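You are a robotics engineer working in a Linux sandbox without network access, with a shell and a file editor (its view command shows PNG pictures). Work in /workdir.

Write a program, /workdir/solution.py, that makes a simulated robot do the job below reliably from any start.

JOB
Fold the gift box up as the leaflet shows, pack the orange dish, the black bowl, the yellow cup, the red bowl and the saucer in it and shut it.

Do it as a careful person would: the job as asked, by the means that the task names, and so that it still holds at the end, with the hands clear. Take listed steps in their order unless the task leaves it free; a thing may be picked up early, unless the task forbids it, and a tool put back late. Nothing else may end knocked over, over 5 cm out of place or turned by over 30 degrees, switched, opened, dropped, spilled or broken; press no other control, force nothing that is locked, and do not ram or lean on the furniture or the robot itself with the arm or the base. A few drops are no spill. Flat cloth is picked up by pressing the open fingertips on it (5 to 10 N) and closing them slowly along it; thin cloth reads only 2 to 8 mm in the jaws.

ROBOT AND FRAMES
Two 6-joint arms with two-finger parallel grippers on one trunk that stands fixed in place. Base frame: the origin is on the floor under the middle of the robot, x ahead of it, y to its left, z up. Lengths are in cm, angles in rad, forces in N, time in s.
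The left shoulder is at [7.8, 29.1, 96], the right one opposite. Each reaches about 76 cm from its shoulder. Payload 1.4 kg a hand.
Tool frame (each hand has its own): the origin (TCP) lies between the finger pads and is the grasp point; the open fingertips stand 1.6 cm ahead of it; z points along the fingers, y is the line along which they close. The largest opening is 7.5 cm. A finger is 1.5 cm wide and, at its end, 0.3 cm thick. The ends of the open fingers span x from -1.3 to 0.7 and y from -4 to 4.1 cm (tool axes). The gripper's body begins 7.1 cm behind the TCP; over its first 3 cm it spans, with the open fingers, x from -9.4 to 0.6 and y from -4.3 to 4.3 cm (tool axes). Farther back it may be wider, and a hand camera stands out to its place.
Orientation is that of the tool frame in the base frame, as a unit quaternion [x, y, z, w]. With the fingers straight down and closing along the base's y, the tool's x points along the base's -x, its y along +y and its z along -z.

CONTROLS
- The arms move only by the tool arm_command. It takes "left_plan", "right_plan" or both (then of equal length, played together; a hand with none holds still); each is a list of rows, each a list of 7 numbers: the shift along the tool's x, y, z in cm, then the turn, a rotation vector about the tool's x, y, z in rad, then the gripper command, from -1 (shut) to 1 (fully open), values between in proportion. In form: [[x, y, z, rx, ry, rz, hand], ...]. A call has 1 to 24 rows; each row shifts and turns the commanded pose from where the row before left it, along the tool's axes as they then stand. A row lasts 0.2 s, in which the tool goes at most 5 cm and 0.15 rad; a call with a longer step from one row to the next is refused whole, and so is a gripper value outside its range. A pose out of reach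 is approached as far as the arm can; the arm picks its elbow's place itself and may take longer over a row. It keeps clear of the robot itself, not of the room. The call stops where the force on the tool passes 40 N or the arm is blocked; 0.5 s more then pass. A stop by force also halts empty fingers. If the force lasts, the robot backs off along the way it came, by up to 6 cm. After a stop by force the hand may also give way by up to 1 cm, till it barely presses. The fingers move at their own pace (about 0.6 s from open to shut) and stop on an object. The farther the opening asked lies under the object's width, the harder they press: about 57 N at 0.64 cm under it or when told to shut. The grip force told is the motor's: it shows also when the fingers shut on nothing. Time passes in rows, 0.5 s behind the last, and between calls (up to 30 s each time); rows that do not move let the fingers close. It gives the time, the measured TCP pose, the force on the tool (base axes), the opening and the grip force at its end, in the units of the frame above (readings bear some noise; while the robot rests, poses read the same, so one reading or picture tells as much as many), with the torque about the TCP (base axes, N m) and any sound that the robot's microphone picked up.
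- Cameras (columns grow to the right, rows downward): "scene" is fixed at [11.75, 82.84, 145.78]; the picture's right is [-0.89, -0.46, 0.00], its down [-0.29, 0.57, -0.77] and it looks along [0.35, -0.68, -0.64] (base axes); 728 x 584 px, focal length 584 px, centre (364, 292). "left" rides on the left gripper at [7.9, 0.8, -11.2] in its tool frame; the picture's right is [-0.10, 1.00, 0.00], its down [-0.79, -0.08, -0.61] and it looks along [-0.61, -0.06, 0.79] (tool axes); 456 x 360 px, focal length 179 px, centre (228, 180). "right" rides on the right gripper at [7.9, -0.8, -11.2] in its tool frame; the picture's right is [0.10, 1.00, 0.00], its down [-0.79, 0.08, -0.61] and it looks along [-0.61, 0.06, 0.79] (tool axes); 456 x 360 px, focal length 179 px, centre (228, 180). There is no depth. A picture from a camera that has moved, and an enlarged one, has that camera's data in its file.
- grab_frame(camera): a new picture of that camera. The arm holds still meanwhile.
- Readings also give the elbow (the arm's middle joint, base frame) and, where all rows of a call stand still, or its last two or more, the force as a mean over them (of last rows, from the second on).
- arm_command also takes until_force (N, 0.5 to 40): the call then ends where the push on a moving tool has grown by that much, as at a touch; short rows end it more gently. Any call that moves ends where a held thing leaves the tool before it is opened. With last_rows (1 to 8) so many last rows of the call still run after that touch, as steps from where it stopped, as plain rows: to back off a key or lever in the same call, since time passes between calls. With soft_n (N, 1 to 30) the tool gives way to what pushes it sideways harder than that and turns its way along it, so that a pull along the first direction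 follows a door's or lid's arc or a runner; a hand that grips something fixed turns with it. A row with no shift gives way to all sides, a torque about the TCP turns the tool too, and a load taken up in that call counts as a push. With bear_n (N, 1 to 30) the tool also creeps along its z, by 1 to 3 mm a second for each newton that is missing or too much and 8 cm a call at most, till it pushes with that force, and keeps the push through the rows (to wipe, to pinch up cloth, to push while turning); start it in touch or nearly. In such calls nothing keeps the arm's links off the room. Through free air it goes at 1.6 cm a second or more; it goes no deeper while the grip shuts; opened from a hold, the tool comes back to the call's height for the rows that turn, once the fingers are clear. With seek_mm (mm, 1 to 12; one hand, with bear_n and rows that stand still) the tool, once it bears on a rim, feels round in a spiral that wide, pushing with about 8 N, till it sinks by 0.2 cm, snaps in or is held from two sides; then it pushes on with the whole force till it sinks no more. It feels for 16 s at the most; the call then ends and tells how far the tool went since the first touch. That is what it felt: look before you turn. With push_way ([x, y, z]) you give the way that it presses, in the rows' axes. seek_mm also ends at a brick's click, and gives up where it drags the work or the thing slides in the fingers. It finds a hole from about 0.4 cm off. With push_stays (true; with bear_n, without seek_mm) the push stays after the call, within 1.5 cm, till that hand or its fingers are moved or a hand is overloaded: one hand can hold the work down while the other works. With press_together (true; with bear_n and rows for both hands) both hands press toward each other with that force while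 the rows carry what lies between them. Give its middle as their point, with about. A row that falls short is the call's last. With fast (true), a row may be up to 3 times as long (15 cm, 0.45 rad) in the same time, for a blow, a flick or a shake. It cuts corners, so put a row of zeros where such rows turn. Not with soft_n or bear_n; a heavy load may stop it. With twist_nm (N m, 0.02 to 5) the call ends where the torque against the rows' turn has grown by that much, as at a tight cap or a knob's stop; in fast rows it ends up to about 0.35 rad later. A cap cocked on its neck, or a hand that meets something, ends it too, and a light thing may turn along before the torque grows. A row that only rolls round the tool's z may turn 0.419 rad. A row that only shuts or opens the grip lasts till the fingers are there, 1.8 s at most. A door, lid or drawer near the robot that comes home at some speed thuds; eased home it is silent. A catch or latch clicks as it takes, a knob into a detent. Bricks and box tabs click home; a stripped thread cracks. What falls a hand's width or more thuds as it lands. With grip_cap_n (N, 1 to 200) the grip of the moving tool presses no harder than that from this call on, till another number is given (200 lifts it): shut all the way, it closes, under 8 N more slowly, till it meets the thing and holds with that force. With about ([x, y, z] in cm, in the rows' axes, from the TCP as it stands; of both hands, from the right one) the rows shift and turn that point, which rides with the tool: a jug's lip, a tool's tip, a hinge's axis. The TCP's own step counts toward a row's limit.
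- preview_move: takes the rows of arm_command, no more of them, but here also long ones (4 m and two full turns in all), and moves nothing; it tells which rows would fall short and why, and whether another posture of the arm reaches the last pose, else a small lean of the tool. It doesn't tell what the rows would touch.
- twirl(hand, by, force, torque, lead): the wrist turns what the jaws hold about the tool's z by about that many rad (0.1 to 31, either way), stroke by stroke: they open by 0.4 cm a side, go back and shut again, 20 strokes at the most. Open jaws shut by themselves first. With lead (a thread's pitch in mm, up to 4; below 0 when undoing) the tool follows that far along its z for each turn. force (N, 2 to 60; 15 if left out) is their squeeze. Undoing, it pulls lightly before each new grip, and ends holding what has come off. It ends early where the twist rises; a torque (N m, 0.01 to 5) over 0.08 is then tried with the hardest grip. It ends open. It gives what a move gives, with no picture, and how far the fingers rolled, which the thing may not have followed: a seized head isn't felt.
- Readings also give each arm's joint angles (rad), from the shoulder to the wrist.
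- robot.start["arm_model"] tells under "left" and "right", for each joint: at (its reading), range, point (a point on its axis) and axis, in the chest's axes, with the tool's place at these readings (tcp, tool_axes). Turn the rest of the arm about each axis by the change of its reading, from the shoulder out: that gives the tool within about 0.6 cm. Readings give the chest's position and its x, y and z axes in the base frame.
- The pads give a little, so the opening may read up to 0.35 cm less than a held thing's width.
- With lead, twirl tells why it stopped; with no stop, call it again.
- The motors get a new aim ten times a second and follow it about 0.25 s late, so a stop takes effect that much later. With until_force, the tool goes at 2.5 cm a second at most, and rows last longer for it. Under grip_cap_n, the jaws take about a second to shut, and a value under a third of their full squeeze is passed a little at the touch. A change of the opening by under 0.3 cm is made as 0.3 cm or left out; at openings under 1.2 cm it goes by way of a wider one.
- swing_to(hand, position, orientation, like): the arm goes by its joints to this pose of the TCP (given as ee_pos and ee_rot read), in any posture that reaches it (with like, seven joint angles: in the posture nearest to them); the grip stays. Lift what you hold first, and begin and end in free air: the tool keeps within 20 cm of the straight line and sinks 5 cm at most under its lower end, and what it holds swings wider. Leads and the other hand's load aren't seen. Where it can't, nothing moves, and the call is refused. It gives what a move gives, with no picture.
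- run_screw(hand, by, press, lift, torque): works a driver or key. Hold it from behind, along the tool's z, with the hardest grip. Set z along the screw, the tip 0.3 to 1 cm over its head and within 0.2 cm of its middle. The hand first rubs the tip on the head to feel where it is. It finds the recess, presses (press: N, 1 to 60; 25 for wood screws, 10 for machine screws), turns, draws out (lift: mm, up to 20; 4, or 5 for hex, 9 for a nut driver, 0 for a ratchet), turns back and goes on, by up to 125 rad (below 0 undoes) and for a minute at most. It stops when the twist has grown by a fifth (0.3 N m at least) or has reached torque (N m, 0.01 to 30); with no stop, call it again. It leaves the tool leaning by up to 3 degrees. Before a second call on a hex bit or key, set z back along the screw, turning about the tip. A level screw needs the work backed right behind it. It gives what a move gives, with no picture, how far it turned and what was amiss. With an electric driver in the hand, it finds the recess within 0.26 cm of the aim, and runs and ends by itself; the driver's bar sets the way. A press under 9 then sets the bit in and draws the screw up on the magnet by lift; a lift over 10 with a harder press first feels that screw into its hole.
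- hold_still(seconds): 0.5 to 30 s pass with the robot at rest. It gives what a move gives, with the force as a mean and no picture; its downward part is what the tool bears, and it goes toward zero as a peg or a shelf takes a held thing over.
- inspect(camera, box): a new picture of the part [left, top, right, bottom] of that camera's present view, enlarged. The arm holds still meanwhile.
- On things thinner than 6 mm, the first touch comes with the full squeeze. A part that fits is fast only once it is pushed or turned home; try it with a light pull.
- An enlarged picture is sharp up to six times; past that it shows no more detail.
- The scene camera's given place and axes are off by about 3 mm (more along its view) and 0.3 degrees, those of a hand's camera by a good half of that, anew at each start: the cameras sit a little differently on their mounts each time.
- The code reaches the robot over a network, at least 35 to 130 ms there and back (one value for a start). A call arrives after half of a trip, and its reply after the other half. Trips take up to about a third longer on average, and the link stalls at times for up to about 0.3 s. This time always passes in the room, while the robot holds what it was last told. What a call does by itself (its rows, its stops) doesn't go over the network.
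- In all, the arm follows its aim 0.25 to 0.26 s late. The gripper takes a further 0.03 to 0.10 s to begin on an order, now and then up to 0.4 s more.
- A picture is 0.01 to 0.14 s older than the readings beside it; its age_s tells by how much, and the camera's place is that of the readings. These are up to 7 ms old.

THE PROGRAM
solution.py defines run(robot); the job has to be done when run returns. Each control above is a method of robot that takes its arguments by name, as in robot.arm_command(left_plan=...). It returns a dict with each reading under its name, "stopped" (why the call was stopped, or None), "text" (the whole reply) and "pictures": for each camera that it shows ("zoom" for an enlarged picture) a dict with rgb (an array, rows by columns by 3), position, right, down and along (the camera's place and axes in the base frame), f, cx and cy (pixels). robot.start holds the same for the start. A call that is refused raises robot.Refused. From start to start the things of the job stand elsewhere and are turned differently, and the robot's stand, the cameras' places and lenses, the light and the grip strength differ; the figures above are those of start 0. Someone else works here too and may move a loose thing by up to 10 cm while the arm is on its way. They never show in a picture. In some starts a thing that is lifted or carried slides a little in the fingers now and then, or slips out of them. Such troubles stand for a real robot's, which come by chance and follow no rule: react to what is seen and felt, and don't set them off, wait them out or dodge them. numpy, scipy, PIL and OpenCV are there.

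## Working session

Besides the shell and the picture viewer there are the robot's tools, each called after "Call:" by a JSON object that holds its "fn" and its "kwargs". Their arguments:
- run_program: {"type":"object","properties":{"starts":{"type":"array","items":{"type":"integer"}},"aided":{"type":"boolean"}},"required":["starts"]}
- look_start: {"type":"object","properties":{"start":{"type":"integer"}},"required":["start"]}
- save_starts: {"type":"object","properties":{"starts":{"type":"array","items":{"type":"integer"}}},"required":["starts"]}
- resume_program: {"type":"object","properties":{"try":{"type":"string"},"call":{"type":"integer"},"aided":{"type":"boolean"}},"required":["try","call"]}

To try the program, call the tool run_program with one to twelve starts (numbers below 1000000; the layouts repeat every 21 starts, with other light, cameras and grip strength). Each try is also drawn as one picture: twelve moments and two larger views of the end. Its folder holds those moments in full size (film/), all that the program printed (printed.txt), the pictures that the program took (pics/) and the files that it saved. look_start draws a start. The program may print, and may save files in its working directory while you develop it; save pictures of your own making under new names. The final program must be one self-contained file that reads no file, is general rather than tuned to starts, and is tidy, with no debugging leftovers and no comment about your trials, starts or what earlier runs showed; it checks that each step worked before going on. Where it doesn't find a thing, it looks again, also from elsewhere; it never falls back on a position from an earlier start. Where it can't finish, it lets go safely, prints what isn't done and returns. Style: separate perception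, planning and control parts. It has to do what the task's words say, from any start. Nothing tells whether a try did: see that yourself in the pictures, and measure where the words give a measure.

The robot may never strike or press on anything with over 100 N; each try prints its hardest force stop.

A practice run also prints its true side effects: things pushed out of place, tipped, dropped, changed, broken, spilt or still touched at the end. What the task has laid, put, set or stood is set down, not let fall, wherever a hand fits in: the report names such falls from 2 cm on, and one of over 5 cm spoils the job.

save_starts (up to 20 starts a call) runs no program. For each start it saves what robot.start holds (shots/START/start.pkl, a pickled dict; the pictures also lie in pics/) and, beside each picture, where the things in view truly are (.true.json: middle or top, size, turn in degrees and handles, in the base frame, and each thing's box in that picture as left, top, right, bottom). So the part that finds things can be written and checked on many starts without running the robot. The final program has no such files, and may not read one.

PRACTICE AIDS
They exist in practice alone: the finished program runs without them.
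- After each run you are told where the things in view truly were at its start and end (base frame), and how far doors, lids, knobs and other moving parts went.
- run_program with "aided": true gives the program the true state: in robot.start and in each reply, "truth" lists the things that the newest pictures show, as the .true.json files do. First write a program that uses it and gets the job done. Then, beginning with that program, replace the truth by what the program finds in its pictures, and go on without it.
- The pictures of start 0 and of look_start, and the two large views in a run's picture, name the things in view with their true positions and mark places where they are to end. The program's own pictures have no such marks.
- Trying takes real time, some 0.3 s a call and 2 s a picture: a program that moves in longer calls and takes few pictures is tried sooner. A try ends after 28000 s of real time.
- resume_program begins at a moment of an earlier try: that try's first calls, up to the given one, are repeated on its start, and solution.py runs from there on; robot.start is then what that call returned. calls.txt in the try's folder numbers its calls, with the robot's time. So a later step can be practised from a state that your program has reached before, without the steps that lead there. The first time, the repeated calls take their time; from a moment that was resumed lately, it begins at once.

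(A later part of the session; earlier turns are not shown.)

Call:
{"fn": "run_program", "kwargs": {"starts": [21,33,37,44,45,47,48,49,50,52,61,62], "aided": true}}

```text
start 21: the program ran to its end; ended at 1685 s after 724 calls; force stops 0; side effects: none; picture: runs/087_start21/film.png
truly, at the start (base frame, cm): gift box middle [51.2, 4.3, 74.1], turned 8.0 degrees; orange dish middle [56.5, -29.2, 74.9], turned -166.0 degrees; gift box inside top [51.2, 4.5, 74.3], turned 8.0 degrees; black bowl middle [36.7, -19.3, 75.0], turned -70.0 degrees; yellow cup middle [68.0, -25.7, 75.1], turned -158.0 degrees; red bowl middle [47.4, 53.7, 75.0], turned -51.0 degrees; saucer middle [54.1, 42.8, 74.8], turned 88.0 degrees; gift box lid flap middle [46.9, 36.2, 74.1], turned to 0.0 degrees (shut 90.0, open 0.0); gift box left lid wing middle [38.6, 25.0, 74.1], turned to 0.0 degrees (shut 90.0, open 0.0); gift box lid middle [48.2, 26.0, 74.1], turned to 0.0 degrees (shut 90.0, open 0.0); gift box left back ear middle [39.1, 13.9, 74.1], turned to 0.0 degrees (shut 90.0, open 0.0)
truly, at the end (base frame, cm): gift box middle [47.8, 1.7, 74.1], turned 1.0 degrees; orange dish middle [51.0, -2.4, 75.2], turned -88.0 degrees; gift box inside top [47.8, 1.8, 74.3], turned 1.0 degrees; black bowl middle [44.1, -2.2, 75.3], turned -13.0 degrees; yellow cup middle [50.4, 6.4, 75.4], turned -158.0 degrees; red bowl middle [44.1, 6.7, 75.3], turned 175.0 degrees; saucer middle [47.0, 2.5, 75.1], turned -1.0 degrees; gift box left back ear middle [42.3, 10.0, 76.7], turned to 89.4 degrees (shut 90.0, open 0.0)
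truly, parts that move: gift box lid flap turns from 90 (shut) to 0 (open) degrees: 0 at the start, 0 to 129.6 on the way, 87.4 at the end; gift box left lid wing turns from 90 (shut) to 0 (open) degrees: 0 at the start, 0 to 160.9 on the way, 94.1 at the end; gift box lid turns from 90 (shut) to 0 (open) degrees: 0 at the start, -1.3 to 92.3 on the way, 92.3 at the end; gift box left back ear turns from 90 (shut) to 0 (open) degrees: 0 at the start, -6.7 to 146.3 on the way, 89.4 at the end; gift box left side turns from 90 (shut) to 0 (open) degrees: -0 at the start, -0 to 139.3 on the way, 89.6 at the end; gift box back wall turns from 90 (shut) to 0 (open) degrees: -0 at the start, -0.9 to 38.1 on the way, 38 at the end; gift box left front ear turns from 90 (shut) to 0 (open) degrees: -0 at the start, -6.7 to 146.5 on the way, 89.6 at the end; gift box front wall turns from 90 (shut) to 0 (open) degrees: -0 at the start, -0.2 to 90.5 on the way, 89.5 at the end

start 33: the program ran to its end; ended at 1651 s after 687 calls; force stops 0; side effects: none; picture: runs/087_start33/film.png
truly, at the start (base frame, cm): gift box middle [29.0, -5.3, 74.1], turned -2.0 degrees; orange dish middle [53.2, -29.3, 74.9], turned 68.0 degrees; gift box inside top [29.0, -5.2, 74.3], turned -2.0 degrees; black bowl middle [50.5, -42.7, 75.0], turned -93.0 degrees; yellow cup middle [29.2, -35.4, 75.1], turned -56.0 degrees; red bowl middle [24.3, 41.3, 75.0], turned -146.0 degrees; saucer middle [43.3, 30.5, 74.8], turned -75.0 degrees; gift box lid flap middle [30.0, 26.8, 74.1], turned to 0.0 degrees (shut 90.0, open 0.0); gift box right lid wing middle [39.4, 16.6, 74.1], turned to 0.0 degrees (shut 90.0, open 0.0); gift box lid middle [29.7, 16.6, 74.1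], turned to 0.0 degrees (shut 90.0, open 0.0); gift box left lid wing middle [20.0, 17.2, 74.1], turned to 0.0 degrees (shut 90.0, open 0.0); green wheel cover middle [44.5, -90.0, 77.5], turned -88.0 degrees; gift box inner wall middle [28.5, -22.3, 74.1], turned to -0.0 degrees (shut 90.0, open 0.0); gift box wall top middle [28.6, -19.5, 74.1], turned to -0.0 degrees (shut 90.0, open 0.0)
truly, at the end (base frame, cm): gift box middle [30.9, -8.4, 74.1], turned 0.0 degrees; orange dish middle [27.4, -12.2, 75.2], turned -126.0 degrees; gift box inside top [30.9, -8.2, 74.3], turned 0.0 degrees; black bowl middle [27.1, -3.1, 75.3], turned -168.0 degrees; yellow cup middle [34.7, -12.3, 75.4], turned 55.0 degrees; red bowl middle [34.6, -3.1, 75.3], turned 151.0 degrees; saucer middle [31.0, -6.6, 75.1], turned -162.0 degrees; gift box wall top middle [30.9, -16.7, 79.3], turned to 86.1 degrees (shut 90.0, open 0.0); gift box left front ear middle [25.7, -16.8, 76.7], turned to 89.6 degrees (shut 90.0, open 0.0); gift box front wall middle [30.9, -17.1, 76.7], turned to 89.5 degrees (shut 90.0, open 0.0); gift box inner wall middle [30.9, -16.4, 76.8], turned to 93.1 degrees (shut 90.0, open 0.0); gift box lid flap middle [30.9, -15.9, 77.2], turned to 87.4 degrees (shut 90.0, open 0.0); gift box lid middle [30.9, -7.7, 79.3], turned to 92.2 degrees (shut 90.0, open 0.0); gift box left lid wing middle [23.5, -8.1, 77.3], turned to 98.7 degrees (shut 90.0, open 0.0); gift box left side middle [22.7, -8.4, 76.7], turned to 89.6 degrees (shut 90.0, open 0.0); gift box right lid wing middle [38.3, -8.0, 77.3], turned to 99.2 degrees (shut 90.0, open 0.0)
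truly, parts that move: gift box lid flap turns from 90 (shut) to 0 (open) degrees: 0 at the start, 0 to 126.2 on the way, 87.4 at the end; gift box right lid wing turns from 90 (shut) to 0 (open) degrees: 0 at the start, 0 to 166.4 on the way, 99.2 at the end; gift box lid turns from 90 (shut) to 0 (open) degrees: 0 at the start, -1.3 to 92.2 on the way, 92.2 at the end; gift box left lid wing turns from 90 (shut) to 0 (open) degrees: 0 at the start, 0 to 167.2 on the way, 98.7 at the end; gift box inner wall turns from 90 (shut) to 0 (open) degrees: -0 at the start, -0 to 100.8 on the way, 93.1 at the end; gift box wall top turns from 90 (shut) to 0 (open) degrees: -0 at the start, -0 to 100.4 on the way, 86.1 at the end; gift box back wall turns from 90 (shut) to 0 (open) degrees: -0 at the start, -2.1 to 36.1 on the way, 36.1 at the end; gift box right back ear turns from 90 (shut) to 0 (open) degrees: 0 at the start, -15.6 to 143.7 on the way, 84.6 at the end

start 37: the program ran to its end; ended at 1574 s after 659 calls; force stops 0; side effects: none; picture: runs/087_start37/film.png
truly, at the start (base frame, cm): gift box middle [41.8, -14.6, 74.1], turned -4.0 degrees; orange dish middle [28.5, -40.2, 74.9], turned -94.0 degrees; gift box inside top [41.8, -14.5, 74.3], turned -4.0 degrees; black bowl middle [37.1, -46.5, 75.0], turned -145.0 degrees; yellow cup middle [53.4, -38.6, 75.1], turned 91.0 degrees; red bowl middle [23.5, 6.7, 75.0], turned -155.0 degrees; saucer middle [53.0, 27.8, 74.8], turned 16.0 degrees; gift box left lid wing middle [33.5, 8.2, 74.1], turned to 0.0 degrees (shut 90.0, open 0.0); gift box left back ear middle [31.8, -2.8, 74.1], turned to 0.0 degrees (shut 90.0, open 0.0); gift box left front ear middle [30.5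, -25.2, 74.1], turned to -0.0 degrees (shut 90.0, open 0.0); gift box wall top middle [41.0, -28.7, 74.1], turned to -0.0 degrees (shut 90.0, open 0.0); gift box inner wall middle [40.8, -31.6, 74.1], turned to -0.0 degrees (shut 90.0, open 0.0); gift box front wall middle [41.1, -25.9, 74.1], turned to -0.0 degrees (shut 90.0, open 0.0); gift box lid middle [43.2, 7.2, 74.1], turned to 0.0 degrees (shut 90.0, open 0.0); gift box back wall middle [42.5, -3.4, 74.1], turned to -0.0 degrees (shut 90.0, open 0.0); gift box left side middle [31.1, -14.0, 74.1], turned to -0.0 degrees (shut 90.0, open 0.0)
truly, at the end (base frame, cm): gift box middle [41.0, -0.7, 74.1], turned 0.0 degrees; orange dish middle [37.9, -5.1, 75.2], turned -64.0 degrees; gift box inside top [41.0, -0.5, 74.3], turned 0.0 degrees; black bowl middle [37.6, 3.3, 75.3], turned 173.0 degrees; yellow cup middle [44.9, -4.5, 75.4], turned 121.0 degrees; red bowl middle [44.8, 4.7, 75.3], turned 145.0 degrees; saucer middle [42.1, -0.9, 75.1], turned -134.0 degrees; gift box left front ear middle [35.8, -9.0, 76.7], turned to 89.6 degrees (shut 90.0, open 0.0); gift box wall top middle [41.1, -9.0, 79.3], turned to 86.3 degrees (shut 90.0, open 0.0); gift box front wall middle [41.1, -9.4, 76.7], turned to 89.4 degrees (shut 90.0, open 0.0); gift box left back ear middle [35.7, 7.7, 76.7], turned to 89.4 degrees (shut 90.0, open 0.0); gift box inner wall middle [41.1, -8.6, 76.8], turned to 92.9 degrees (shut 90.0, open 0.0); gift box lid flap middle [41.1, -8.2, 77.4], turned to 88.0 degrees (shut 90.0, open 0.0); gift box back wall middle [41.0, 8.1, 76.7], turned to 87.5 degrees (shut 90.0, open 0.0)
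truly, parts that move: gift box left lid wing turns from 90 (shut) to 0 (open) degrees: 0 at the start, 0 to 160.6 on the way, 94.9 at the end; gift box left back ear turns from 90 (shut) to 0 (open) degrees: 0 at the start, -10.8 to 146.8 on the way, 89.4 at the end; gift box left front ear turns from 90 (shut) to 0 (open) degrees: -0 at the start, -10.6 to 147.5 on the way, 89.6 at the end; gift box wall top turns from 90 (shut) to 0 (open) degrees: -0 at the start, -0 to 97.4 on the way, 86.3 at the end; gift box inner wall turns from 90 (shut) to 0 (open) degrees: -0 at the start, -0 to 106.3 on the way, 92.9 at the end; gift box front wall turns from 90 (shut) to 0 (open) degrees: -0 at the start, -0.3 to 90.5 on the way, 89.4 at the end; gift box lid turns from 90 (shut) to 0 (open) degrees: 0 at the start, -1 to 91.9 on the way, 91.6 at the end; gift box back wall turns from 90 (shut) to 0 (open) degrees: -0 at the start, -2.2 to 90.5 on the way, 87.5 at the end

start 44: the program ran to its end; ended at 1627 s after 705 calls; force stops 1, the hardest at 40 N; side effects: none; picture: runs/087_start44/film.png
truly, at the start (base frame, cm): gift box middle [39.8, -2.5, 74.1], turned -11.0 degrees; orange dish middle [46.9, -36.1, 74.9], turned -170.0 degrees; gift box inside top [39.8, -2.3, 74.3], turned -11.0 degrees; black bowl middle [63.8, -36.8, 75.0], turned 124.0 degrees; yellow cup middle [27.1, -25.5, 75.1], turned 179.0 degrees; red bowl middle [28.5, 29.6, 75.0], turned -149.0 degrees; saucer middle [35.8, 41.3, 74.8], turned -178.0 degrees; gift box left side middle [29.3, -0.4, 74.1], turned to -0.0 degrees (shut 90.0, open 0.0); gift box left back ear middle [31.4, 10.6, 74.1], turned to 0.0 degrees (shut 90.0, open 0.0); gift box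 back wall middle [42.0, 8.6, 74.1], turned to -0.0 degrees (shut 90.0, open 0.0); gift box left front ear middle [27.2, -11.5, 74.1], turned to -0.0 degrees (shut 90.0, open 0.0); gift box left lid wing middle [34.6, 21.2, 74.1], turned to 0.0 degrees (shut 90.0, open 0.0); gift box lid middle [44.0, 19.1, 74.1], turned to 0.0 degrees (shut 90.0, open 0.0); gift box front wall middle [37.7, -13.5, 74.1], turned to -0.0 degrees (shut 90.0, open 0.0); gift box wall top middle [37.1, -16.3, 74.1], turned to -0.0 degrees (shut 90.0, open 0.0); gift box right side middle [50.3, -4.5, 74.1], turned to -0.0 degrees (shut 90.0, open 0.0)
truly, at the end (base frame, cm): gift box middle [37.8, -0.1, 74.1], turned 0.0 degrees; orange dish middle [33.7, 4.5, 75.2], turned 156.0 degrees; gift box inside top [37.8, 0.1, 74.3], turned 0.0 degrees; black bowl middle [41.3, -4.3, 75.3], turned 15.0 degrees; yellow cup middle [33.5, -4.6, 75.4], turned 165.0 degrees; red bowl middle [41.8, 5.3, 75.3], turned 17.0 degrees; saucer middle [37.8, 1.0, 75.1], turned 93.0 degrees; gift box wall top middle [37.9, -8.4, 79.3], turned to 81.2 degrees (shut 90.0, open 0.0); gift box left front ear middle [32.7, -8.5, 76.7], turned to 89.6 degrees (shut 90.0, open 0.0); gift box left back ear middle [32.5, 8.2, 76.7], turned to 89.4 degrees (shut 90.0, open 0.0); gift box front wall middle [37.9, -8.8, 76.7], turned to 89.5 degrees (shut 90.0, open 0.0); gift box back wall middle [37.8, 8.7, 76.7], turned to 87.5 degrees (shut 90.0, open 0.0); gift box inner wall middle [37.9, -8.1, 76.8], turned to 97.9 degrees (shut 90.0, open 0.0); gift box lid flap middle [37.9, -7.6, 77.3], turned to 87.6 degrees (shut 90.0, open 0.0)
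truly, parts that move: gift box left side turns from 90 (shut) to 0 (open) degrees: -0 at the start, -0 to 138.7 on the way, 89.6 at the end; gift box left back ear turns from 90 (shut) to 0 (open) degrees: 0 at the start, -8.4 to 147 on the way, 89.4 at the end; gift box back wall turns from 90 (shut) to 0 (open) degrees: -0 at the start, -1.9 to 90.6 on the way, 87.5 at the end; gift box left front ear turns from 90 (shut) to 0 (open) degrees: -0 at the start, -8.4 to 147.1 on the way, 89.6 at the end; gift box left lid wing turns from 90 (shut) to 0 (open) degrees: 0 at the start, 0 to 165.2 on the way, 97.7 at the end; gift box lid turns from 90 (shut) to 0 (open) degrees: 0 at the start, -0.9 to 92 on the way, 92 at the end; gift box front wall turns from 90 (shut) to 0 (open) degrees: -0 at the start, -0.3 to 90.5 on the way, 89.5 at the end; gift box wall top turns from 90 (shut) to 0 (open) degrees: -0 at the start, -0.3 to 97.3 on the way, 81.2 at the end

start 45: the program ran to its end; ended at 2108 s after 870 calls; force stops 0; side effects: none; picture: runs/087_start45/film.png
truly, at the start (base frame, cm): gift box middle [51.2, -5.4, 74.1], turned 6.0 degrees; orange dish middle [52.8, -40.8, 74.9], turned -31.0 degrees; gift box inside top [51.1, -5.3, 74.3], turned 6.0 degrees; black bowl middle [50.3, -32.0, 75.0], turned -169.0 degrees; yellow cup middle [30.9, -13.8, 75.1], turned 87.0 degrees; red bowl middle [32.6, 15.7, 75.0], turned 92.0 degrees; saucer middle [62.0, 33.7, 74.8], turned 16.0 degrees; gift box left front ear middle [41.6, -17.7, 74.1], turned to -0.0 degrees (shut 90.0, open 0.0); gift box left side middle [40.5, -6.5, 74.1], turned to -0.0 degrees (shut 90.0, open 0.0); gift box front wall middle [52.3, -16.6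, 74.1], turned to -0.0 degrees (shut 90.0, open 0.0); gift box left back ear middle [39.4, 4.7, 74.1], turned to 0.0 degrees (shut 90.0, open 0.0); gift box wall top middle [52.5, -19.5, 74.1], turned to -0.0 degrees (shut 90.0, open 0.0); gift box inner wall middle [52.8, -22.3, 74.1], turned to -0.0 degrees (shut 90.0, open 0.0); gift box left lid wing middle [39.4, 15.8, 74.1], turned to 0.0 degrees (shut 90.0, open 0.0); gift box back wall middle [50.1, 5.7, 74.1], turned to -0.0 degrees (shut 90.0, open 0.0); gift box lid middle [49.0, 16.4, 74.1], turned to 0.0 degrees (shut 90.0, open 0.0)
truly, at the end (base frame, cm): gift box middle [43.5, -5.0, 74.1], turned 4.0 degrees; orange dish middle [39.3, -0.2, 75.2], turned -130.0 degrees; gift box inside top [43.5, -4.8, 74.3], turned 4.0 degrees; black bowl middle [47.0, -8.8, 75.3], turned -28.0 degrees; yellow cup middle [39.6, -8.7, 75.4], turned 93.0 degrees; red bowl middle [47.0, 0.9, 75.3], turned -39.0 degrees; saucer middle [43.2, -3.8, 75.1], turned -69.0 degrees; gift box left front ear middle [38.9, -13.7, 76.7], turned to 89.6 degrees (shut 90.0, open 0.0); gift box wall top middle [44.1, -13.3, 79.3], turned to 79.6 degrees (shut 90.0, open 0.0); gift box front wall middle [44.1, -13.7, 76.7], turned to 89.5 degrees (shut 90.0, open 0.0); gift box inner wall middle [44.1, -12.9, 76.9], turned to 99.5 degrees (shut 90.0, open 0.0); gift box lid flap middle [44.0, -12.5, 77.2], turned to 87.3 degrees (shut 90.0, open 0.0)
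truly, parts that move: gift box left front ear turns from 90 (shut) to 0 (open) degrees: -0 at the start, -11.7 to 146.9 on the way, 89.6 at the end; gift box left side turns from 90 (shut) to 0 (open) degrees: -0 at the start, -0 to 141.8 on the way, 89.5 at the end; gift box front wall turns from 90 (shut) to 0 (open) degrees: -0 at the start, -0.2 to 90.5 on the way, 89.5 at the end; gift box left back ear turns from 90 (shut) to 0 (open) degrees: 0 at the start, -11.9 to 147 on the way, 85.2 at the end; gift box wall top turns from 90 (shut) to 0 (open) degrees: -0 at the start, -0.1 to 95.2 on the way, 79.6 at the end; gift box inner wall turns from 90 (shut) to 0 (open) degrees: -0 at the start, -0.2 to 110.5 on the way, 99.5 at the end; gift box left lid wing turns from 90 (shut) to 0 (open) degrees: 0 at the start, 0 to 162.8 on the way, 95.8 at the end; gift box back wall turns from 90 (shut) to 0 (open) degrees: -0 at the start, -0.9 to 38.9 on the way, 28.7 at the end

start 47: the program ran to its end; ended at 1692 s after 725 calls; force stops 3, the hardest at 40 N; side effects: none; picture: runs/087_start47/film.png
truly, at the start (base frame, cm): gift box middle [29.5, -4.0, 74.1], turned 22.0 degrees; orange dish middle [48.4, -44.5, 74.9], turned 110.0 degrees; gift box inside top [29.4, -3.9, 74.3], turned 22.0 degrees; black bowl middle [39.1, -26.2, 75.0], turned 80.0 degrees; yellow cup middle [58.6, -30.3, 75.1], turned 22.0 degrees; red bowl middle [28.2, 33.3, 75.0], turned 31.0 degrees; saucer middle [47.9, 40.2, 74.8], turned 143.0 degrees; gift box right back ear middle [35.2, 10.4, 74.1], turned to 0.0 degrees (shut 90.0, open 0.0); gift box inner wall middle [35.9, -19.7, 74.1], turned to -0.0 degrees (shut 90.0, open 0.0); gift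 box wall top middle [34.9, -17.1, 74.1], turned to -0.0 degrees (shut 90.0, open 0.0); gift box front wall middle [33.8, -14.4, 74.1], turned to -0.0 degrees (shut 90.0, open 0.0); gift box back wall middle [25.2, 6.4, 74.1], turned to -0.0 degrees (shut 90.0, open 0.0); gift box right lid wing middle [30.0, 20.2, 74.1], turned to 0.0 degrees (shut 90.0, open 0.0); gift box left front ear middle [23.9, -18.5, 74.1], turned to -0.0 degrees (shut 90.0, open 0.0); gift box lid middle [21.2, 16.3, 74.1], turned to -0.0 degrees (shut 90.0, open 0.0); gift box right side middle [39.4, 0.0, 74.1], turned to -0.0 degrees (shut 90.0, open 0.0)
truly, at the end (base frame, cm): gift box middle [31.9, 11.3, 74.1], turned -6.0 degrees; gift box inside top [31.9, 11.5, 74.3], turned -6.0 degrees; black bowl middle [25.6, 6.3, 75.3], turned 159.0 degrees; yellow cup middle [28.6, 16.6, 75.4], turned 79.0 degrees; red bowl middle [35.7, 15.8, 75.3], turned 55.0 degrees; saucer middle [31.5, 11.2, 75.1], turned 115.0 degrees; gift box left back ear middle [27.5, 20.2, 76.7], turned to 89.4 degrees (shut 90.0, open 0.0); gift box back wall middle [32.8, 20.1, 76.7], turned to 86.9 degrees (shut 90.0, open 0.0); gift box right back ear middle [38.1, 19.0, 76.7], turned to 89.4 degrees (shut 90.0, open 0.0); gift box lid middle [32.0, 12.2, 80.4], turned to 85.2 degrees (shut 90.0, open 0.0); gift box left lid wing middle [24.5, 12.4, 78.4], turned to 96.5 degrees (shut 90.0, open 0.0); gift box left side middle [23.7, 12.2, 76.7], turned to 89.0 degrees (shut 90.0, open 0.0); gift box right lid wing middle [39.2, 10.8, 78.5], turned to 99.2 degrees (shut 90.0, open 0.0); gift box right side middle [40.0, 10.4, 76.7], turned to 89.0 degrees (shut 90.0, open 0.0)
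truly, parts that move: gift box right back ear turns from 90 (shut) to 0 (open) degrees: 0 at the start, -18 to 144.7 on the way, 89.4 at the end; gift box inner wall turns from 90 (shut) to 0 (open) degrees: -0 at the start, -0.5 to 105.3 on the way, 95.5 at the end; gift box wall top turns from 90 (shut) to 0 (open) degrees: -0 at the start, -0 to 95.7 on the way, 83.6 at the end; gift box front wall turns from 90 (shut) to 0 (open) degrees: -0 at the start, -0.2 to 90.5 on the way, 89.5 at the end; gift box back wall turns from 90 (shut) to 0 (open) degrees: -0 at the start, -3.5 to 86.9 on the way, 86.9 at the end; gift box right lid wing turns from 90 (shut) to 0 (open) degrees: 0 at the start, 0 to 167.8 on the way, 99.2 at the end; gift box left front ear turns from 90 (shut) to 0 (open) degrees: -0 at the start, -17 to 147.3 on the way, 89.6 at the end; gift box lid turns from 90 (shut) to 0 (open) degrees: -0 at the start, -1 to 86.7 on the way, 85.2 at the end

start 48: the program ran to its end; ended at 1622 s after 707 calls; force stops 0; side effects: none; picture: runs/087_start48/film.png
truly, at the start (base frame, cm): gift box middle [49.6, -12.3, 74.1], turned 6.0 degrees; orange dish middle [48.2, -51.4, 74.9], turned 179.0 degrees; gift box inside top [49.6, -12.2, 74.3], turned 6.0 degrees; black bowl middle [56.9, -45.1, 75.0], turned 69.0 degrees; yellow cup middle [36.5, -35.9, 75.1], turned 105.0 degrees; red bowl middle [28.5, 8.3, 75.0], turned -114.0 degrees; saucer middle [48.0, 30.5, 74.8], turned 84.0 degrees; gift box left back ear middle [37.8, -2.4, 74.1], turned to 0.0 degrees (shut 90.0, open 0.0); gift box left lid wing middle [37.6, 8.8, 74.1], turned to 0.0 degrees (shut 90.0, open 0.0); gift box left side middle [39.0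, -13.5, 74.1], turned to -0.0 degrees (shut 90.0, open 0.0); gift box back wall middle [48.4, -1.2, 74.1], turned to -0.0 degrees (shut 90.0, open 0.0); gift box lid middle [47.3, 9.5, 74.1], turned to 0.0 degrees (shut 90.0, open 0.0); gift box lid flap middle [46.2, 19.6, 74.1], turned to 0.0 degrees (shut 90.0, open 0.0); gift box left front ear middle [40.2, -24.7, 74.1], turned to -0.0 degrees (shut 90.0, open 0.0); gift box right lid wing middle [56.9, 10.8, 74.1], turned to 0.0 degrees (shut 90.0, open 0.0); gift box right back ear middle [59.1, -0.1, 74.1], turned to 0.0 degrees (shut 90.0, open 0.0)
truly, at the end (base frame, cm): gift box middle [43.4, 1.0, 74.1], turned 1.0 degrees; orange dish middle [39.4, 5.7, 75.2], turned 104.0 degrees; gift box inside top [43.4, 1.2, 74.3], turned 1.0 degrees; black bowl middle [47.0, -3.5, 75.3], turned 145.0 degrees; yellow cup middle [39.6, -2.8, 75.4], turned 151.0 degrees; red bowl middle [46.5, 5.9, 75.3], turned -160.0 degrees; saucer middle [43.3, 1.4, 75.1], turned -35.0 degrees; gift box left back ear middle [38.0, 9.3, 76.7], turned to 89.4 degrees (shut 90.0, open 0.0); gift box back wall middle [43.3, 9.8, 76.7], turned to 87.5 degrees (shut 90.0, open 0.0); gift box left front ear middle [38.3, -7.4, 76.7], turned to 89.6 degrees (shut 90.0, open 0.0)
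truly, parts that move: gift box left back ear turns from 90 (shut) to 0 (open) degrees: 0 at the start, -13.7 to 147.1 on the way, 89.4 at the end; gift box left lid wing turns from 90 (shut) to 0 (open) degrees: 0 at the start, 0 to 164 on the way, 96.6 at the end; gift box left side turns from 90 (shut) to 0 (open) degrees: -0 at the start, -0 to 142.7 on the way, 89.6 at the end; gift box back wall turns from 90 (shut) to 0 (open) degrees: -0 at the start, -1.6 to 87.5 on the way, 87.5 at the end; gift box lid turns from 90 (shut) to 0 (open) degrees: 0 at the start, -1.2 to 91.8 on the way, 91.6 at the end; gift box lid flap turns from 90 (shut) to 0 (open) degrees: 0 at the start, 0 to 133.7 on the way, 87.9 at the end; gift box left front ear turns from 90 (shut) to 0 (open) degrees: -0 at the start, -13.5 to 147.2 on the way, 89.6 at the end; gift box right lid wing turns from 90 (shut) to 0 (open) degrees: 0 at the start, 0 to 166.9 on the way, 99 at the end

start 49: the program ran to its end; ended at 1960 s after 854 calls; force stops 1, the hardest at 40 N; side effects: none; picture: runs/087_start49/film.png
truly, at the start (base frame, cm): gift box middle [47.8, -10.0, 74.1], turned -12.0 degrees; orange dish middle [39.1, -42.6, 74.9], turned -115.0 degrees; gift box inside top [47.9, -9.9, 74.3], turned -12.0 degrees; black bowl middle [55.9, -36.4, 75.0], turned 75.0 degrees; yellow cup middle [67.1, -33.5, 75.1], turned -34.0 degrees; red bowl middle [43.3, 27.8, 75.0], turned -89.0 degrees; saucer middle [57.6, 35.1, 74.8], turned 13.0 degrees; gift box left back ear middle [39.7, 3.1, 74.1], turned to 0.0 degrees (shut 90.0, open 0.0); gift box left side middle [37.4, -7.8, 74.1], turned to -0.0 degrees (shut 90.0, open 0.0); gift box left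 lid wing middle [43.1, 13.8, 74.1], turned to 0.0 degrees (shut 90.0, open 0.0); gift box back wall middle [50.2, 0.9, 74.1], turned to -0.0 degrees (shut 90.0, open 0.0); gift box lid middle [52.4, 11.4, 74.1], turned to 0.0 degrees (shut 90.0, open 0.0); gift box left front ear middle [35.0, -18.8, 74.1], turned to -0.0 degrees (shut 90.0, open 0.0); gift box inner wall middle [44.3, -26.6, 74.1], turned to -0.0 degrees (shut 90.0, open 0.0); gift box lid flap middle [54.6, 21.4, 74.1], turned to 0.0 degrees (shut 90.0, open 0.0); gift box front wall middle [45.5, -21.0, 74.1], turned to -0.0 degrees (shut 90.0, open 0.0)
truly, at the end (base frame, cm): gift box middle [46.2, 0.4, 74.1], turned 0.0 degrees; orange dish middle [42.7, -3.6, 75.2], turned -69.0 degrees; gift box inside top [46.2, 0.6, 74.3], turned 0.0 degrees; black bowl middle [42.3, 5.3, 75.3], turned -78.0 degrees; yellow cup middle [49.0, 5.2, 75.4], turned -35.0 degrees; red bowl middle [49.5, -2.5, 75.3], turned -146.0 degrees; saucer middle [45.7, 1.8, 75.1], turned -76.0 degrees; gift box left back ear middle [40.9, 8.7, 76.7], turned to 89.4 degrees (shut 90.0, open 0.0)
truly, parts that move: gift box left back ear turns from 90 (shut) to 0 (open) degrees: 0 at the start, -9.1 to 146.3 on the way, 89.4 at the end; gift box left side turns from 90 (shut) to 0 (open) degrees: -0 at the start, -0 to 140.5 on the way, 89.6 at the end; gift box left lid wing turns from 90 (shut) to 0 (open) degrees: 0 at the start, 0 to 161.6 on the way, 95.4 at the end; gift box back wall turns from 90 (shut) to 0 (open) degrees: -0 at the start, -0.9 to 88 on the way, 88 at the end; gift box lid turns from 90 (shut) to 0 (open) degrees: 0 at the start, -1.2 to 92.4 on the way, 91.6 at the end; gift box left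 front ear turns from 90 (shut) to 0 (open) degrees: -0 at the start, -8.9 to 146.9 on the way, 89.6 at the end; gift box inner wall turns from 90 (shut) to 0 (open) degrees: -0 at the start, -0.8 to 110 on the way, 93.9 at the end; gift box lid flap turns from 90 (shut) to 0 (open) degrees: 0 at the start, 0 to 129.6 on the way, 87.9 at the end

start 50: the program ran to its end; ended at 1499 s after 663 calls; force stops 1, the hardest at 40 N; side effects: none; picture: runs/087_start50/film.png
truly, at the start (base frame, cm): gift box middle [47.9, 3.6, 74.1], turned 33.0 degrees; orange dish middle [68.1, -32.1, 74.9], turned 121.0 degrees; gift box inside top [47.8, 3.7, 74.3], turned 33.0 degrees; black bowl middle [45.6, -24.2, 75.0], turned -145.0 degrees; yellow cup middle [35.0, -19.4, 75.1], turned -64.0 degrees; red bowl middle [52.1, 50.8, 75.0], turned 72.0 degrees; saucer middle [54.7, 30.7, 74.8], turned 99.0 degrees; gift box left lid wing middle [27.7, 16.9, 74.1], turned to 0.0 degrees (shut 90.0, open 0.0); gift box left back ear middle [32.9, 7.1, 74.1], turned to 0.0 degrees (shut 90.0, open 0.0); gift box lid middle [35.9, 21.9, 74.1], turned to 0.0 degrees (shut 90.0, open 0.0); gift box back wall middle [41.8, 13.0, 74.1], turned to -0.0 degrees (shut 90.0, open 0.0); gift box lid flap middle [30.4, 30.5, 74.1], turned to 0.0 degrees (shut 90.0, open 0.0); gift box left side middle [38.9, -2.3, 74.1], turned to 0.0 degrees (shut 90.0, open 0.0); gift box left front ear middle [45.1, -11.7, 74.1], turned to -0.0 degrees (shut 90.0, open 0.0); gift box right lid wing middle [43.9, 27.5, 74.1], turned to 0.0 degrees (shut 90.0, open 0.0); gift box right back ear middle [50.8, 18.8, 74.1], turned to 0.0 degrees (shut 90.0, open 0.0)
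truly, at the end (base frame, cm): gift box middle [41.4, -0.1, 74.1], turned -1.0 degrees; orange dish middle [44.4, -4.5, 75.2], turned 104.0 degrees; gift box inside top [41.4, 0.1, 74.3], turned -1.0 degrees; black bowl middle [37.7, 4.6, 75.3], turned 168.0 degrees; yellow cup middle [37.8, -4.2, 75.4], turned -51.0 degrees; red bowl middle [45.0, 5.0, 75.3], turned -178.0 degrees; saucer middle [41.2, 0.9, 75.1], turned -40.0 degrees; gift box left back ear middle [36.2, 8.3, 76.7], turned to 89.4 degrees (shut 90.0, open 0.0); gift box wall top middle [41.3, -8.4, 79.3], turned to 84.9 degrees (shut 90.0, open 0.0); gift box left front ear middle [36.1, -8.4, 76.7], turned to 89.6 degrees (shut 90.0, open 0.0); gift box back wall middle [41.5, 8.7, 76.7], turned to 87.6 degrees (shut 90.0, open 0.0); gift box front wall middle [41.3, -8.8, 76.7], turned to 89.5 degrees (shut 90.0, open 0.0); gift box inner wall middle [41.3, -8.0, 76.8], turned to 94.3 degrees (shut 90.0, open 0.0)
truly, parts that move: gift box left lid wing turns from 90 (shut) to 0 (open) degrees: 0 at the start, 0 to 164.8 on the way, 98.1 at the end; gift box left back ear turns from 90 (shut) to 0 (open) degrees: 0 at the start, -19.1 to 146.8 on the way, 89.4 at the end; gift box lid turns from 90 (shut) to 0 (open) degrees: 0 at the start, -1.1 to 93.5 on the way, 93.5 at the end; gift box back wall turns from 90 (shut) to 0 (open) degrees: -0 at the start, -1.1 to 89.4 on the way, 87.6 at the end; gift box lid flap turns from 90 (shut) to 0 (open) degrees: 0 at the start, 0 to 128.6 on the way, 86.3 at the end; gift box left side turns from 90 (shut) to 0 (open) degrees: 0 at the start, 0 to 144.7 on the way, 89.6 at the end; gift box left front ear turns from 90 (shut) to 0 (open) degrees: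 -0 at the start, -18.8 to 147.1 on the way, 89.6 at the end; gift box right lid wing turns from 90 (shut) to 0 (open) degrees: 0 at the start, 0 to 168.2 on the way, 99.5 at the end

start 52: the program ran to its end; ended at 1952 s after 848 calls; force stops 3, the hardest at 40 N; side effects: none; picture: runs/087_start52/film.png
truly, at the start (base frame, cm): gift box middle [40.1, -16.2, 74.1], turned 5.0 degrees; orange dish middle [41.8, -42.2, 74.9], turned -41.0 degrees; gift box inside top [40.1, -16.0, 74.3], turned 5.0 degrees; black bowl middle [30.1, -39.9, 75.0], turned -173.0 degrees; yellow cup middle [54.6, -53.0, 75.1], turned 9.0 degrees; red bowl middle [59.4, 13.5, 75.0], turned -95.0 degrees; saucer middle [48.7, 35.3, 74.8], turned -85.0 degrees; gift box left front ear middle [30.4, -28.3, 74.1], turned to -0.0 degrees (shut 90.0, open 0.0); gift box front wall middle [41.0, -27.4, 74.1], turned to -0.0 degrees (shut 90.0, open 0.0); gift box wall top middle [41.3, -30.3, 74.1], turned to -0.0 degrees (shut 90.0, open 0.0); gift box left side middle [29.4, -17.1, 74.1], turned to -0.0 degrees (shut 90.0, open 0.0); gift box inner wall middle [41.5, -33.1, 74.1], turned to -0.0 degrees (shut 90.0, open 0.0); gift box right front ear middle [51.7, -26.5, 74.1], turned to -0.0 degrees (shut 90.0, open 0.0); gift box left back ear middle [28.5, -6.0, 74.1], turned to 0.0 degrees (shut 90.0, open 0.0); gift box lid flap middle [37.4, 15.9, 74.1], turned to 0.0 degrees (shut 90.0, open 0.0); gift box right side middle [50.8, -15.3, 74.1], turned to -0.0 degrees (shut 90.0, open 0.0)
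truly, at the end (base frame, cm): gift box middle [37.6, -4.0, 74.1], turned -9.0 degrees; orange dish middle [34.4, 0.5, 75.2], turned -86.0 degrees; gift box inside top [37.6, -3.9, 74.3], turned -9.0 degrees; black bowl middle [40.6, -8.9, 75.3], turned -83.0 degrees; yellow cup middle [42.4, -1.2, 75.4], turned 70.0 degrees; red bowl middle [33.5, -7.9, 75.3], turned -22.0 degrees; saucer middle [37.0, -3.9, 75.1], turned -172.0 degrees; gift box wall top middle [36.3, -12.3, 79.3], turned to 81.8 degrees (shut 90.0, open 0.0); gift box front wall middle [36.3, -12.6, 76.7], turned to 89.5 degrees (shut 90.0, open 0.0); gift box left front ear middle [31.1, -11.5, 76.7], turned to 89.6 degrees (shut 90.0, open 0.0); gift box inner wall middle [36.4, -11.9, 76.8], turned to 97.3 degrees (shut 90.0, open 0.0); gift box lid flap middle [36.4, -11.5, 77.1], turned to 87.2 degrees (shut 90.0, open 0.0)
truly, parts that move: gift box left front ear turns from 90 (shut) to 0 (open) degrees: -0 at the start, -6.4 to 148 on the way, 89.6 at the end; gift box front wall turns from 90 (shut) to 0 (open) degrees: -0 at the start, -0.3 to 90.5 on the way, 89.5 at the end; gift box wall top turns from 90 (shut) to 0 (open) degrees: -0 at the start, -0.1 to 89.5 on the way, 81.8 at the end; gift box left side turns from 90 (shut) to 0 (open) degrees: -0 at the start, -0 to 137.9 on the way, 89.5 at the end; gift box inner wall turns from 90 (shut) to 0 (open) degrees: -0 at the start, -0.1 to 107 on the way, 97.3 at the end; gift box right front ear turns from 90 (shut) to 0 (open) degrees: -0 at the start, -5 to 146.4 on the way, 89.6 at the end; gift box left back ear turns from 90 (shut) to 0 (open) degrees: 0 at the start, -6.4 to 146.2 on the way, 84.6 at the end; gift box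 lid flap turns from 90 (shut) to 0 (open) degrees: 0 at the start, 0 to 128.7 on the way, 87.2 at the end

start 61: the program ran to its end; ended at 1692 s after 702 calls; force stops 1, the hardest at 40 N; side effects: none; picture: runs/087_start61/film.png
truly, at the start (base frame, cm): gift box middle [45.2, -1.8, 74.1], turned -13.0 degrees; orange dish middle [45.8, -41.7, 74.9], turned 12.0 degrees; gift box inside top [45.2, -1.7, 74.3], turned -13.0 degrees; black bowl middle [33.7, -37.7, 75.0], turned 100.0 degrees; yellow cup middle [58.1, -26.2, 75.1], turned -155.0 degrees; red bowl middle [54.4, 43.5, 75.0], turned 47.0 degrees; saucer middle [68.8, 35.5, 74.8], turned -156.0 degrees; gift box left lid wing middle [40.7, 22.0, 74.1], turned to 0.0 degrees (shut 90.0, open 0.0); gift box lid flap middle [52.3, 29.5, 74.1], turned to 0.0 degrees (shut 90.0, open 0.0); gift box lid middle [50.0, 19.6, 74.1], turned to 0.0 degrees (shut 90.0, open 0.0); gift box left back ear middle [37.2, 11.4, 74.1], turned to 0.0 degrees (shut 90.0, open 0.0); gift box inner wall middle [41.4, -18.4, 74.1], turned to -0.0 degrees (shut 90.0, open 0.0)
truly, at the end (base frame, cm): gift box middle [43.0, -0.1, 74.1], turned 0.0 degrees; orange dish middle [39.4, 5.1, 75.2], turned -32.0 degrees; gift box inside top [43.0, 0.1, 74.3], turned 0.0 degrees; black bowl middle [46.3, -3.8, 75.3], turned -123.0 degrees; yellow cup middle [39.4, -3.7, 75.4], turned 25.0 degrees; red bowl middle [46.8, 5.1, 75.3], turned 150.0 degrees; saucer middle [41.7, 0.5, 75.1], turned -156.0 degrees; gift box left front ear middle [37.7, -8.3, 76.7], turned to 89.6 degrees (shut 90.0, open 0.0); gift box left back ear middle [37.8, 8.3, 76.7], turned to 89.4 degrees (shut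 90.0, open 0.0); gift box wall top middle [43.0, -8.4, 79.3], turned to 85.8 degrees (shut 90.0, open 0.0); gift box front wall middle [43.0, -8.7, 76.7], turned to 89.5 degrees (shut 90.0, open 0.0); gift box back wall middle [43.1, 8.7, 76.7], turned to 87.5 degrees (shut 90.0, open 0.0)
truly, parts that move: gift box left lid wing turns from 90 (shut) to 0 (open) degrees: 0 at the start, 0 to 158.5 on the way, 93.4 at the end; gift box lid flap turns from 90 (shut) to 0 (open) degrees: 0 at the start, 0 to 132.9 on the way, 88 at the end; gift box lid turns from 90 (shut) to 0 (open) degrees: 0 at the start, -1.1 to 91.7 on the way, 91.5 at the end; gift box left back ear turns from 90 (shut) to 0 (open) degrees: 0 at the start, -11.2 to 147.2 on the way, 89.4 at the end; gift box inner wall turns from 90 (shut) to 0 (open) degrees: -0 at the start, -0 to 100.4 on the way, 93.3 at the end; gift box left side turns from 90 (shut) to 0 (open) degrees: -0 at the start, -0 to 141.5 on the way, 89.6 at the end; gift box left front ear turns from 90 (shut) to 0 (open) degrees: -0 at the start, -11 to 146.5 on the way, 89.6 at the end; gift box front wall turns from 90 (shut) to 0 (open) degrees: -0 at the start, -0.7 to 90.5 on the way, 89.5 at the end

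start 62: the program ran to its end; ended at 1713 s after 727 calls; force stops 2, the hardest at 40 N; side effects: none; picture: runs/087_start62/film.png
truly, at the start (base frame, cm): gift box middle [46.8, -17.4, 74.1], turned -2.0 degrees; orange dish middle [75.3, -35.7, 74.9], turned 9.0 degrees; gift box inside top [46.8, -17.2, 74.3], turned -2.0 degrees; black bowl middle [34.2, -36.4, 75.0], turned -179.0 degrees; yellow cup middle [52.1, -46.9, 75.1], turned -98.0 degrees; red bowl middle [36.0, 28.9, 75.0], turned 97.0 degrees; saucer middle [49.0, 27.6, 74.8], turned 159.0 degrees; gift box left lid wing middle [38.0, 5.2, 74.1], turned to 0.0 degrees (shut 90.0, open 0.0); gift box left back ear middle [36.5, -5.8, 74.1], turned to 0.0 degrees (shut 90.0, open 0.0); gift box left front ear middle [35.6, -28.2, 74.1], turned to -0.0 degrees (shut 90.0, open 0.0); gift box left side middle [36.1, -17.0, 74.1], turned to -0.0 degrees (shut 90.0, open 0.0); gift box lid middle [47.7, 4.5, 74.1], turned to 0.0 degrees (shut 90.0, open 0.0); gift box front wall middle [46.3, -28.6, 74.1], turned to -0.0 degrees (shut 90.0, open 0.0); gift box wall top middle [46.2, -31.5, 74.1], turned to -0.0 degrees (shut 90.0, open 0.0); gift box back wall middle [47.2, -6.2, 74.1], turned to -0.0 degrees (shut 90.0, open 0.0); gift box inner wall middle [46.1, -34.4, 74.1], turned to -0.0 degrees (shut 90.0, open 0.0)
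truly, at the end (base frame, cm): gift box middle [43.9, 0.2, 74.1], turned 1.0 degrees; gift box inside top [43.9, 0.4, 74.3], turned 1.0 degrees; gift box left back ear middle [38.5, 8.5, 76.7], turned to 89.4 degrees (shut 90.0, open 0.0); gift box left front ear middle [38.8, -8.2, 76.7], turned to 89.6 degrees (shut 90.0, open 0.0); gift box wall top middle [44.0, -8.1, 79.3], turned to 85.7 degrees (shut 90.0, open 0.0)
truly, parts that move: gift box left lid wing turns from 90 (shut) to 0 (open) degrees: 0 at the start, 0 to 172 on the way, 102.2 at the end; gift box left back ear turns from 90 (shut) to 0 (open) degrees: 0 at the start, -12.7 to 147.4 on the way, 89.4 at the end; gift box left front ear turns from 90 (shut) to 0 (open) degrees: -0 at the start, -12.5 to 146.7 on the way, 89.6 at the end; gift box left side turns from 90 (shut) to 0 (open) degrees: -0 at the start, -0 to 142.2 on the way, 89.6 at the end; gift box lid turns from 90 (shut) to 0 (open) degrees: 0 at the start, -0.9 to 92.2 on the way, 92 at the end; gift box front wall turns from 90 (shut) to 0 (open) degrees: -0 at the start, -0.2 to 90.5 on the way, 89.5 at the end; gift box wall top turns from 90 (shut) to 0 (open) degrees: -0 at the start, -0 to 98.9 on the way, 85.7 at the end; gift box back wall turns from 90 (shut) to 0 (open) degrees: -0 at the start, -0.4 to 90.6 on the way, 90.6 at the end
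```

```bash
cd /workdir && python3 dev/c.py 087 | cut -c1-900; tail -qn1 runs/087_*/printed.txt
```

```text
21: Pns0 D Pns8 Pns12 Bns44 D Bns65 Piw16 Pfs7 Pfs15 Bfs64 Ffs79 Ffs81 Fns82 nfe86 Parb D D ffe86 nbe85 D fbe87 @312Ra:48,1,22 @333Br:28,57,12 [click, click] @358Tu:90,81,98 @382Se:89,91,89 D Pnw18 Bnw64 Fnw95 PFw10 PFw11 D PFw21 BFw64 FFw99 D Pflap5 Pflap21 Bflap64 Fflap76 @558Li:~13,-1 @573Pu:38,-0 [the orange dish isn't where it was] Paco Paco Pacb Pacy Pacr Pacs @693Sh:~90,92 |end 724 t1685 wall 2168

33: D Pns19 Bns46 Bns65 Piw11 Pfs4 Pfs10 D Pfs21 Bfs64 Ffs78 D Ffs85 Fns81 Fns86 nfe87 ffe86 nbe86 fbe84(b71) [the box isn't as planned] fbe84 @280Ra:46,10,18 @294Br:32,57,9 [click, click] @318Tu:90,80,99 @342Se:89,91,88 D Pnw18 Bnw64 Fnw99 PFw12 PFw16 BFw64 FFw91 FFw100 D Pflap19 Bflap65 Fflap72 @490Li:~12,-1 @506Pu:~36,-0 [the orange dish can't be seen from close] Paco [the orange dish isn't where it was] Paco D Paco Pacb Pacy Pacr Pacs! Pacs @658Sh:~88,92 |end 687 t1651 wall 2081

37: Pns14 Bns59 Piw16 Pfs1 D Pfs12 Pfs16 Bfs64 Ffs79 Ffs85 Fns81 D Fns84 nfe87 ffe86 nbe86 fbe86 @249Ra:47,3,25 @263Br:30,55,12 [click, click] @287Tu:90,80,99 @316Se:89,90,89 Pnw15 Bnw63 Fnw96 PFw10 D PFw17 BFw63 FFw99 D Pflap18 Bflap64 Fflap78 Pars @468Li:~11,-1 @484Pu:~38,-0 [the orange dish can't be seen from close] Paco [the orange dish isn't where it was] Paco! D Paco Pacb Pacy Pacr Pacs @630Sh:~89,92 |end 659 t1574 wall 2024

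44: Pns20 Bns60 Piw17 Pfs5 Pfs8 Parr D Pfs18 Bfs63 Ffs78 D Ffs80 D Fns80 Fns81 Fns82 nfe87 ffe85 nbe86 fbe85 @283Ra:45,1,23 @297Br:36,55,10 [STOP349 F] [click, click] @318Tu:90,85,95 @363Se:89,90,89 D Pnw19 Bnw65 Fnw98 PFw18 BFw63 FFw100 D Pflap20 Bflap64 Fflap76 @488Li:~11,-1 @505Pu:~36,-0 Paco [the black bowl isn't in the hand] Pacb! [the black bowl isn't in the hand] Pacb! D [the black bowl isn't in the hand] Pacb! Pacb Pacy Pacr Pacs @675Sh:~90,92 |end 705 t1627 wall 2067

45: Pns5 Pns16 Bns12 Parr D Pns20 Bns65 Piw13 D Pfs9 Pfs16 Bfs64 Ffs78 Ffs84 Fns79 Fns84 nfe87 D ffe86 nbe86 fbe85 @327Ra:45,4,23 @342Br:35,54,13 [click, click] @365Tu:90,82,97 @394Se:89,90,89 Pnw9 Pnw11 D Pnw20 Bnw64 Fnw96 PFw9 PFw11 D PFw22 BFw64 FFw98 D Pflap18 Bflap64 Fflap76 @584Li:~13,-1 @599Pu:38,-0 Paco Pacb Pacy Pacr Pacs [the box isn't as planned] @725Sh:~38,-0 @737Sh:~38,-0 @755Pu:~38,-0 [the box isn't as planned] @770Sh:~39,-0 D @792Sh:29,-2 @830Pu:~43,-0 @844Sh:~88,92 |end 870 t2108 wall 2609

47: Parr Pars D Pns11 Pns14 [STOP88 F] Bns15 Bns64 Piw9 Pfs14 Bfs63 Ffs85 D Fns83 Fns86 nfe87 ffe85 nbe86 fbe85 @255Ra:41,8,23 @272Br:31,56,11 [click, click] @297Tu:90,80,99 @325Se:89,90,89 D Pnw19 [STOP371 F] Bnw28(b18) D [STOP388 F] Bnw20 Bnw64 Fnw98 PFw10 PFw10 PFw16 D PFw18 BFw63 FFw100 Pflap15 Bflap61 Fflap75 @525Li:~11,-1 @540Pu:~37,-0 Paco Pacb Pacy Pacr Pacs Pars Pacs @695Sh:~87,85 |end 725 t1692 wall 2143

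48: Pns4 Pns6 D Pns16 Bns62 Piw14 D Pfs10 Pfs19 Bfs63 Ffs82 Ffs82 Ffs89 Fns79 Fns85 Pars D D nfe85 ffe86 nbe86 fbe86 @305Ra:47,5,23 @319Br:32,56,11 [click, click] @341Tu:90,82,97 @367Se:89,90,89 Pnw10 D Pnw23 Bnw65 Fnw97 PFw12 PFw19 BFw64 FFw99 D Pflap17 Bflap65 Fflap79 Parr @548Li:~12,-1 @563Pu:~38,-0 Paco Pacb Pacy Pacr Pacs @679Sh:~89,92 |end 707 t1622 wall 2033

49: Pns8 Pns19 Bns65 Piw14 D Pfs6 Pfs10 Pfs14 D Pfs16 Pfs18 Bfs64 Ffs81 D Ffs82 Ffs83 Fns82 D Fns84 nfe87 ffe86 nbe86 Parr D fbe86 @395Ra:49,1,23 @409Br:36,59,9 [click, click] @438Tu:90,82,97 @466Se:89,90,89 D Pnw10 Pnw24 Bnw64 Fnw96 PFw9 PFw10 D [STOP612 F] PFw11 PFw19 BFw63 FFw95 D Pflap18 Bflap64 Fflap76 @693Li:12,-1 @713Pu:~36,-0 Paco Pacb Pacy Pacr Pacs @826Sh:~90,92 |end 854 t1960 wall 2324

50: Pns19 Bns64 D Piw17 Pfs18 Bfs64 Ffs83 Ffs83 Fns82 Fns86 nfe87 Pary Pars D ffe86 nbe87 fbe85 D @273Ra:47,1,27 @287Br:25,58,15 [click, click] @315Tu:90,82,97 @347Se:89,92,87 D Pnw19 Bnw51 Fnw90 Fnw99 PFw13 D [STOP448 F] BFw68(b13) FFw100 D Pflap19 Bflap65 Fflap76 @506Li:~12,-1 @523Pu:~38,-0 Paco Pacb Pacy Pacr Pacs @634Sh:~89,94 |end 663 t1499 wall 1958

52: Pns2 D Pns21 Bns63 Piw17 Pfs7 Pfs8 Pfs11 D Pfs12 D Pfs16 Bfs51 D [STOP217 F] Ffs105(b51) D Ffs81 D Ffs81 D Fns79 Fns80 Fns81 nfe87 ffe86 nbe85 fbe85 @410Ra:44,3,24 @423Br:34,50,17 [click, click] @446Tu:90,81,98 @475Se:89,90,90 Pnw14 [STOP507 F] Bnw17 D Pnw23 Bnw64 Fnw100 [STOP565 F] PFw11(b0) D PFw19 BFw64 FFw97 D Pflap15 Bflap66 Fflap74 [the red bowl isn't where it was] Parr [the red bowl isn't where it was] Parr Parr @685Li:~12,-0 @700Pu:~36,-0 Paco Pacb Pacy Pacr Pacs @817Sh:~91,93 |end 848 t1952 wall 2329

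61: Pns18 D Bns64 Piw13 D Pfs9(b28) Bfs7(b39) D [the box isn't as planned] Bfs7 Pfs15(b30) D Bfs46 Bfs62 Ffs82 Ffs82 D Fns80 Fns84 nfe86 D ffe86 nbe86 fbe86 @311Ra:45,4,26 @324Br:28,56,12 [click, click] @348Tu:90,82,97 @373Se:89,90,89 D Pnw20 Bnw65 Fnw94 [STOP433 F] PFw10(b0) D PFw19 BFw65 FFw100 D Pflap17 Bflap65 Fflap78 @533Li:~14,-1 @550Pu:~36,-0 Paco Pacb Pacy Pacr Pacs @673Sh:~89,92 |end 702 t1692 wall 2140

62: Pns7 Pns8 D Pns21 Bns60 Piw16 D Pfs12 Pfs18 Bfs52 Ffs67 Ffs84 D Fns80 Fns84 nfe85 ffe86 nbe87 Parr Pars D fbe85 @336Ra:42,1,25 @349Br:32,55,11 [click, click] @374Tu:90,80,99 @404Se:89,90,89 D [STOP427 F] Pnw0 Pnw18 Bnw64 Fnw103 PFw18 [STOP483 F] BFw85(b18) FFw99 D Pflap19 Bflap66 Fflap77 @540Li:~12,-1 @556Pu:~37,-0 Drao Paco Pacb [the yellow cup isn't where it was] Pacy Pacy Pacr Pacs @698Sh:~89,92 |end 727 t1713 wall 2065
```

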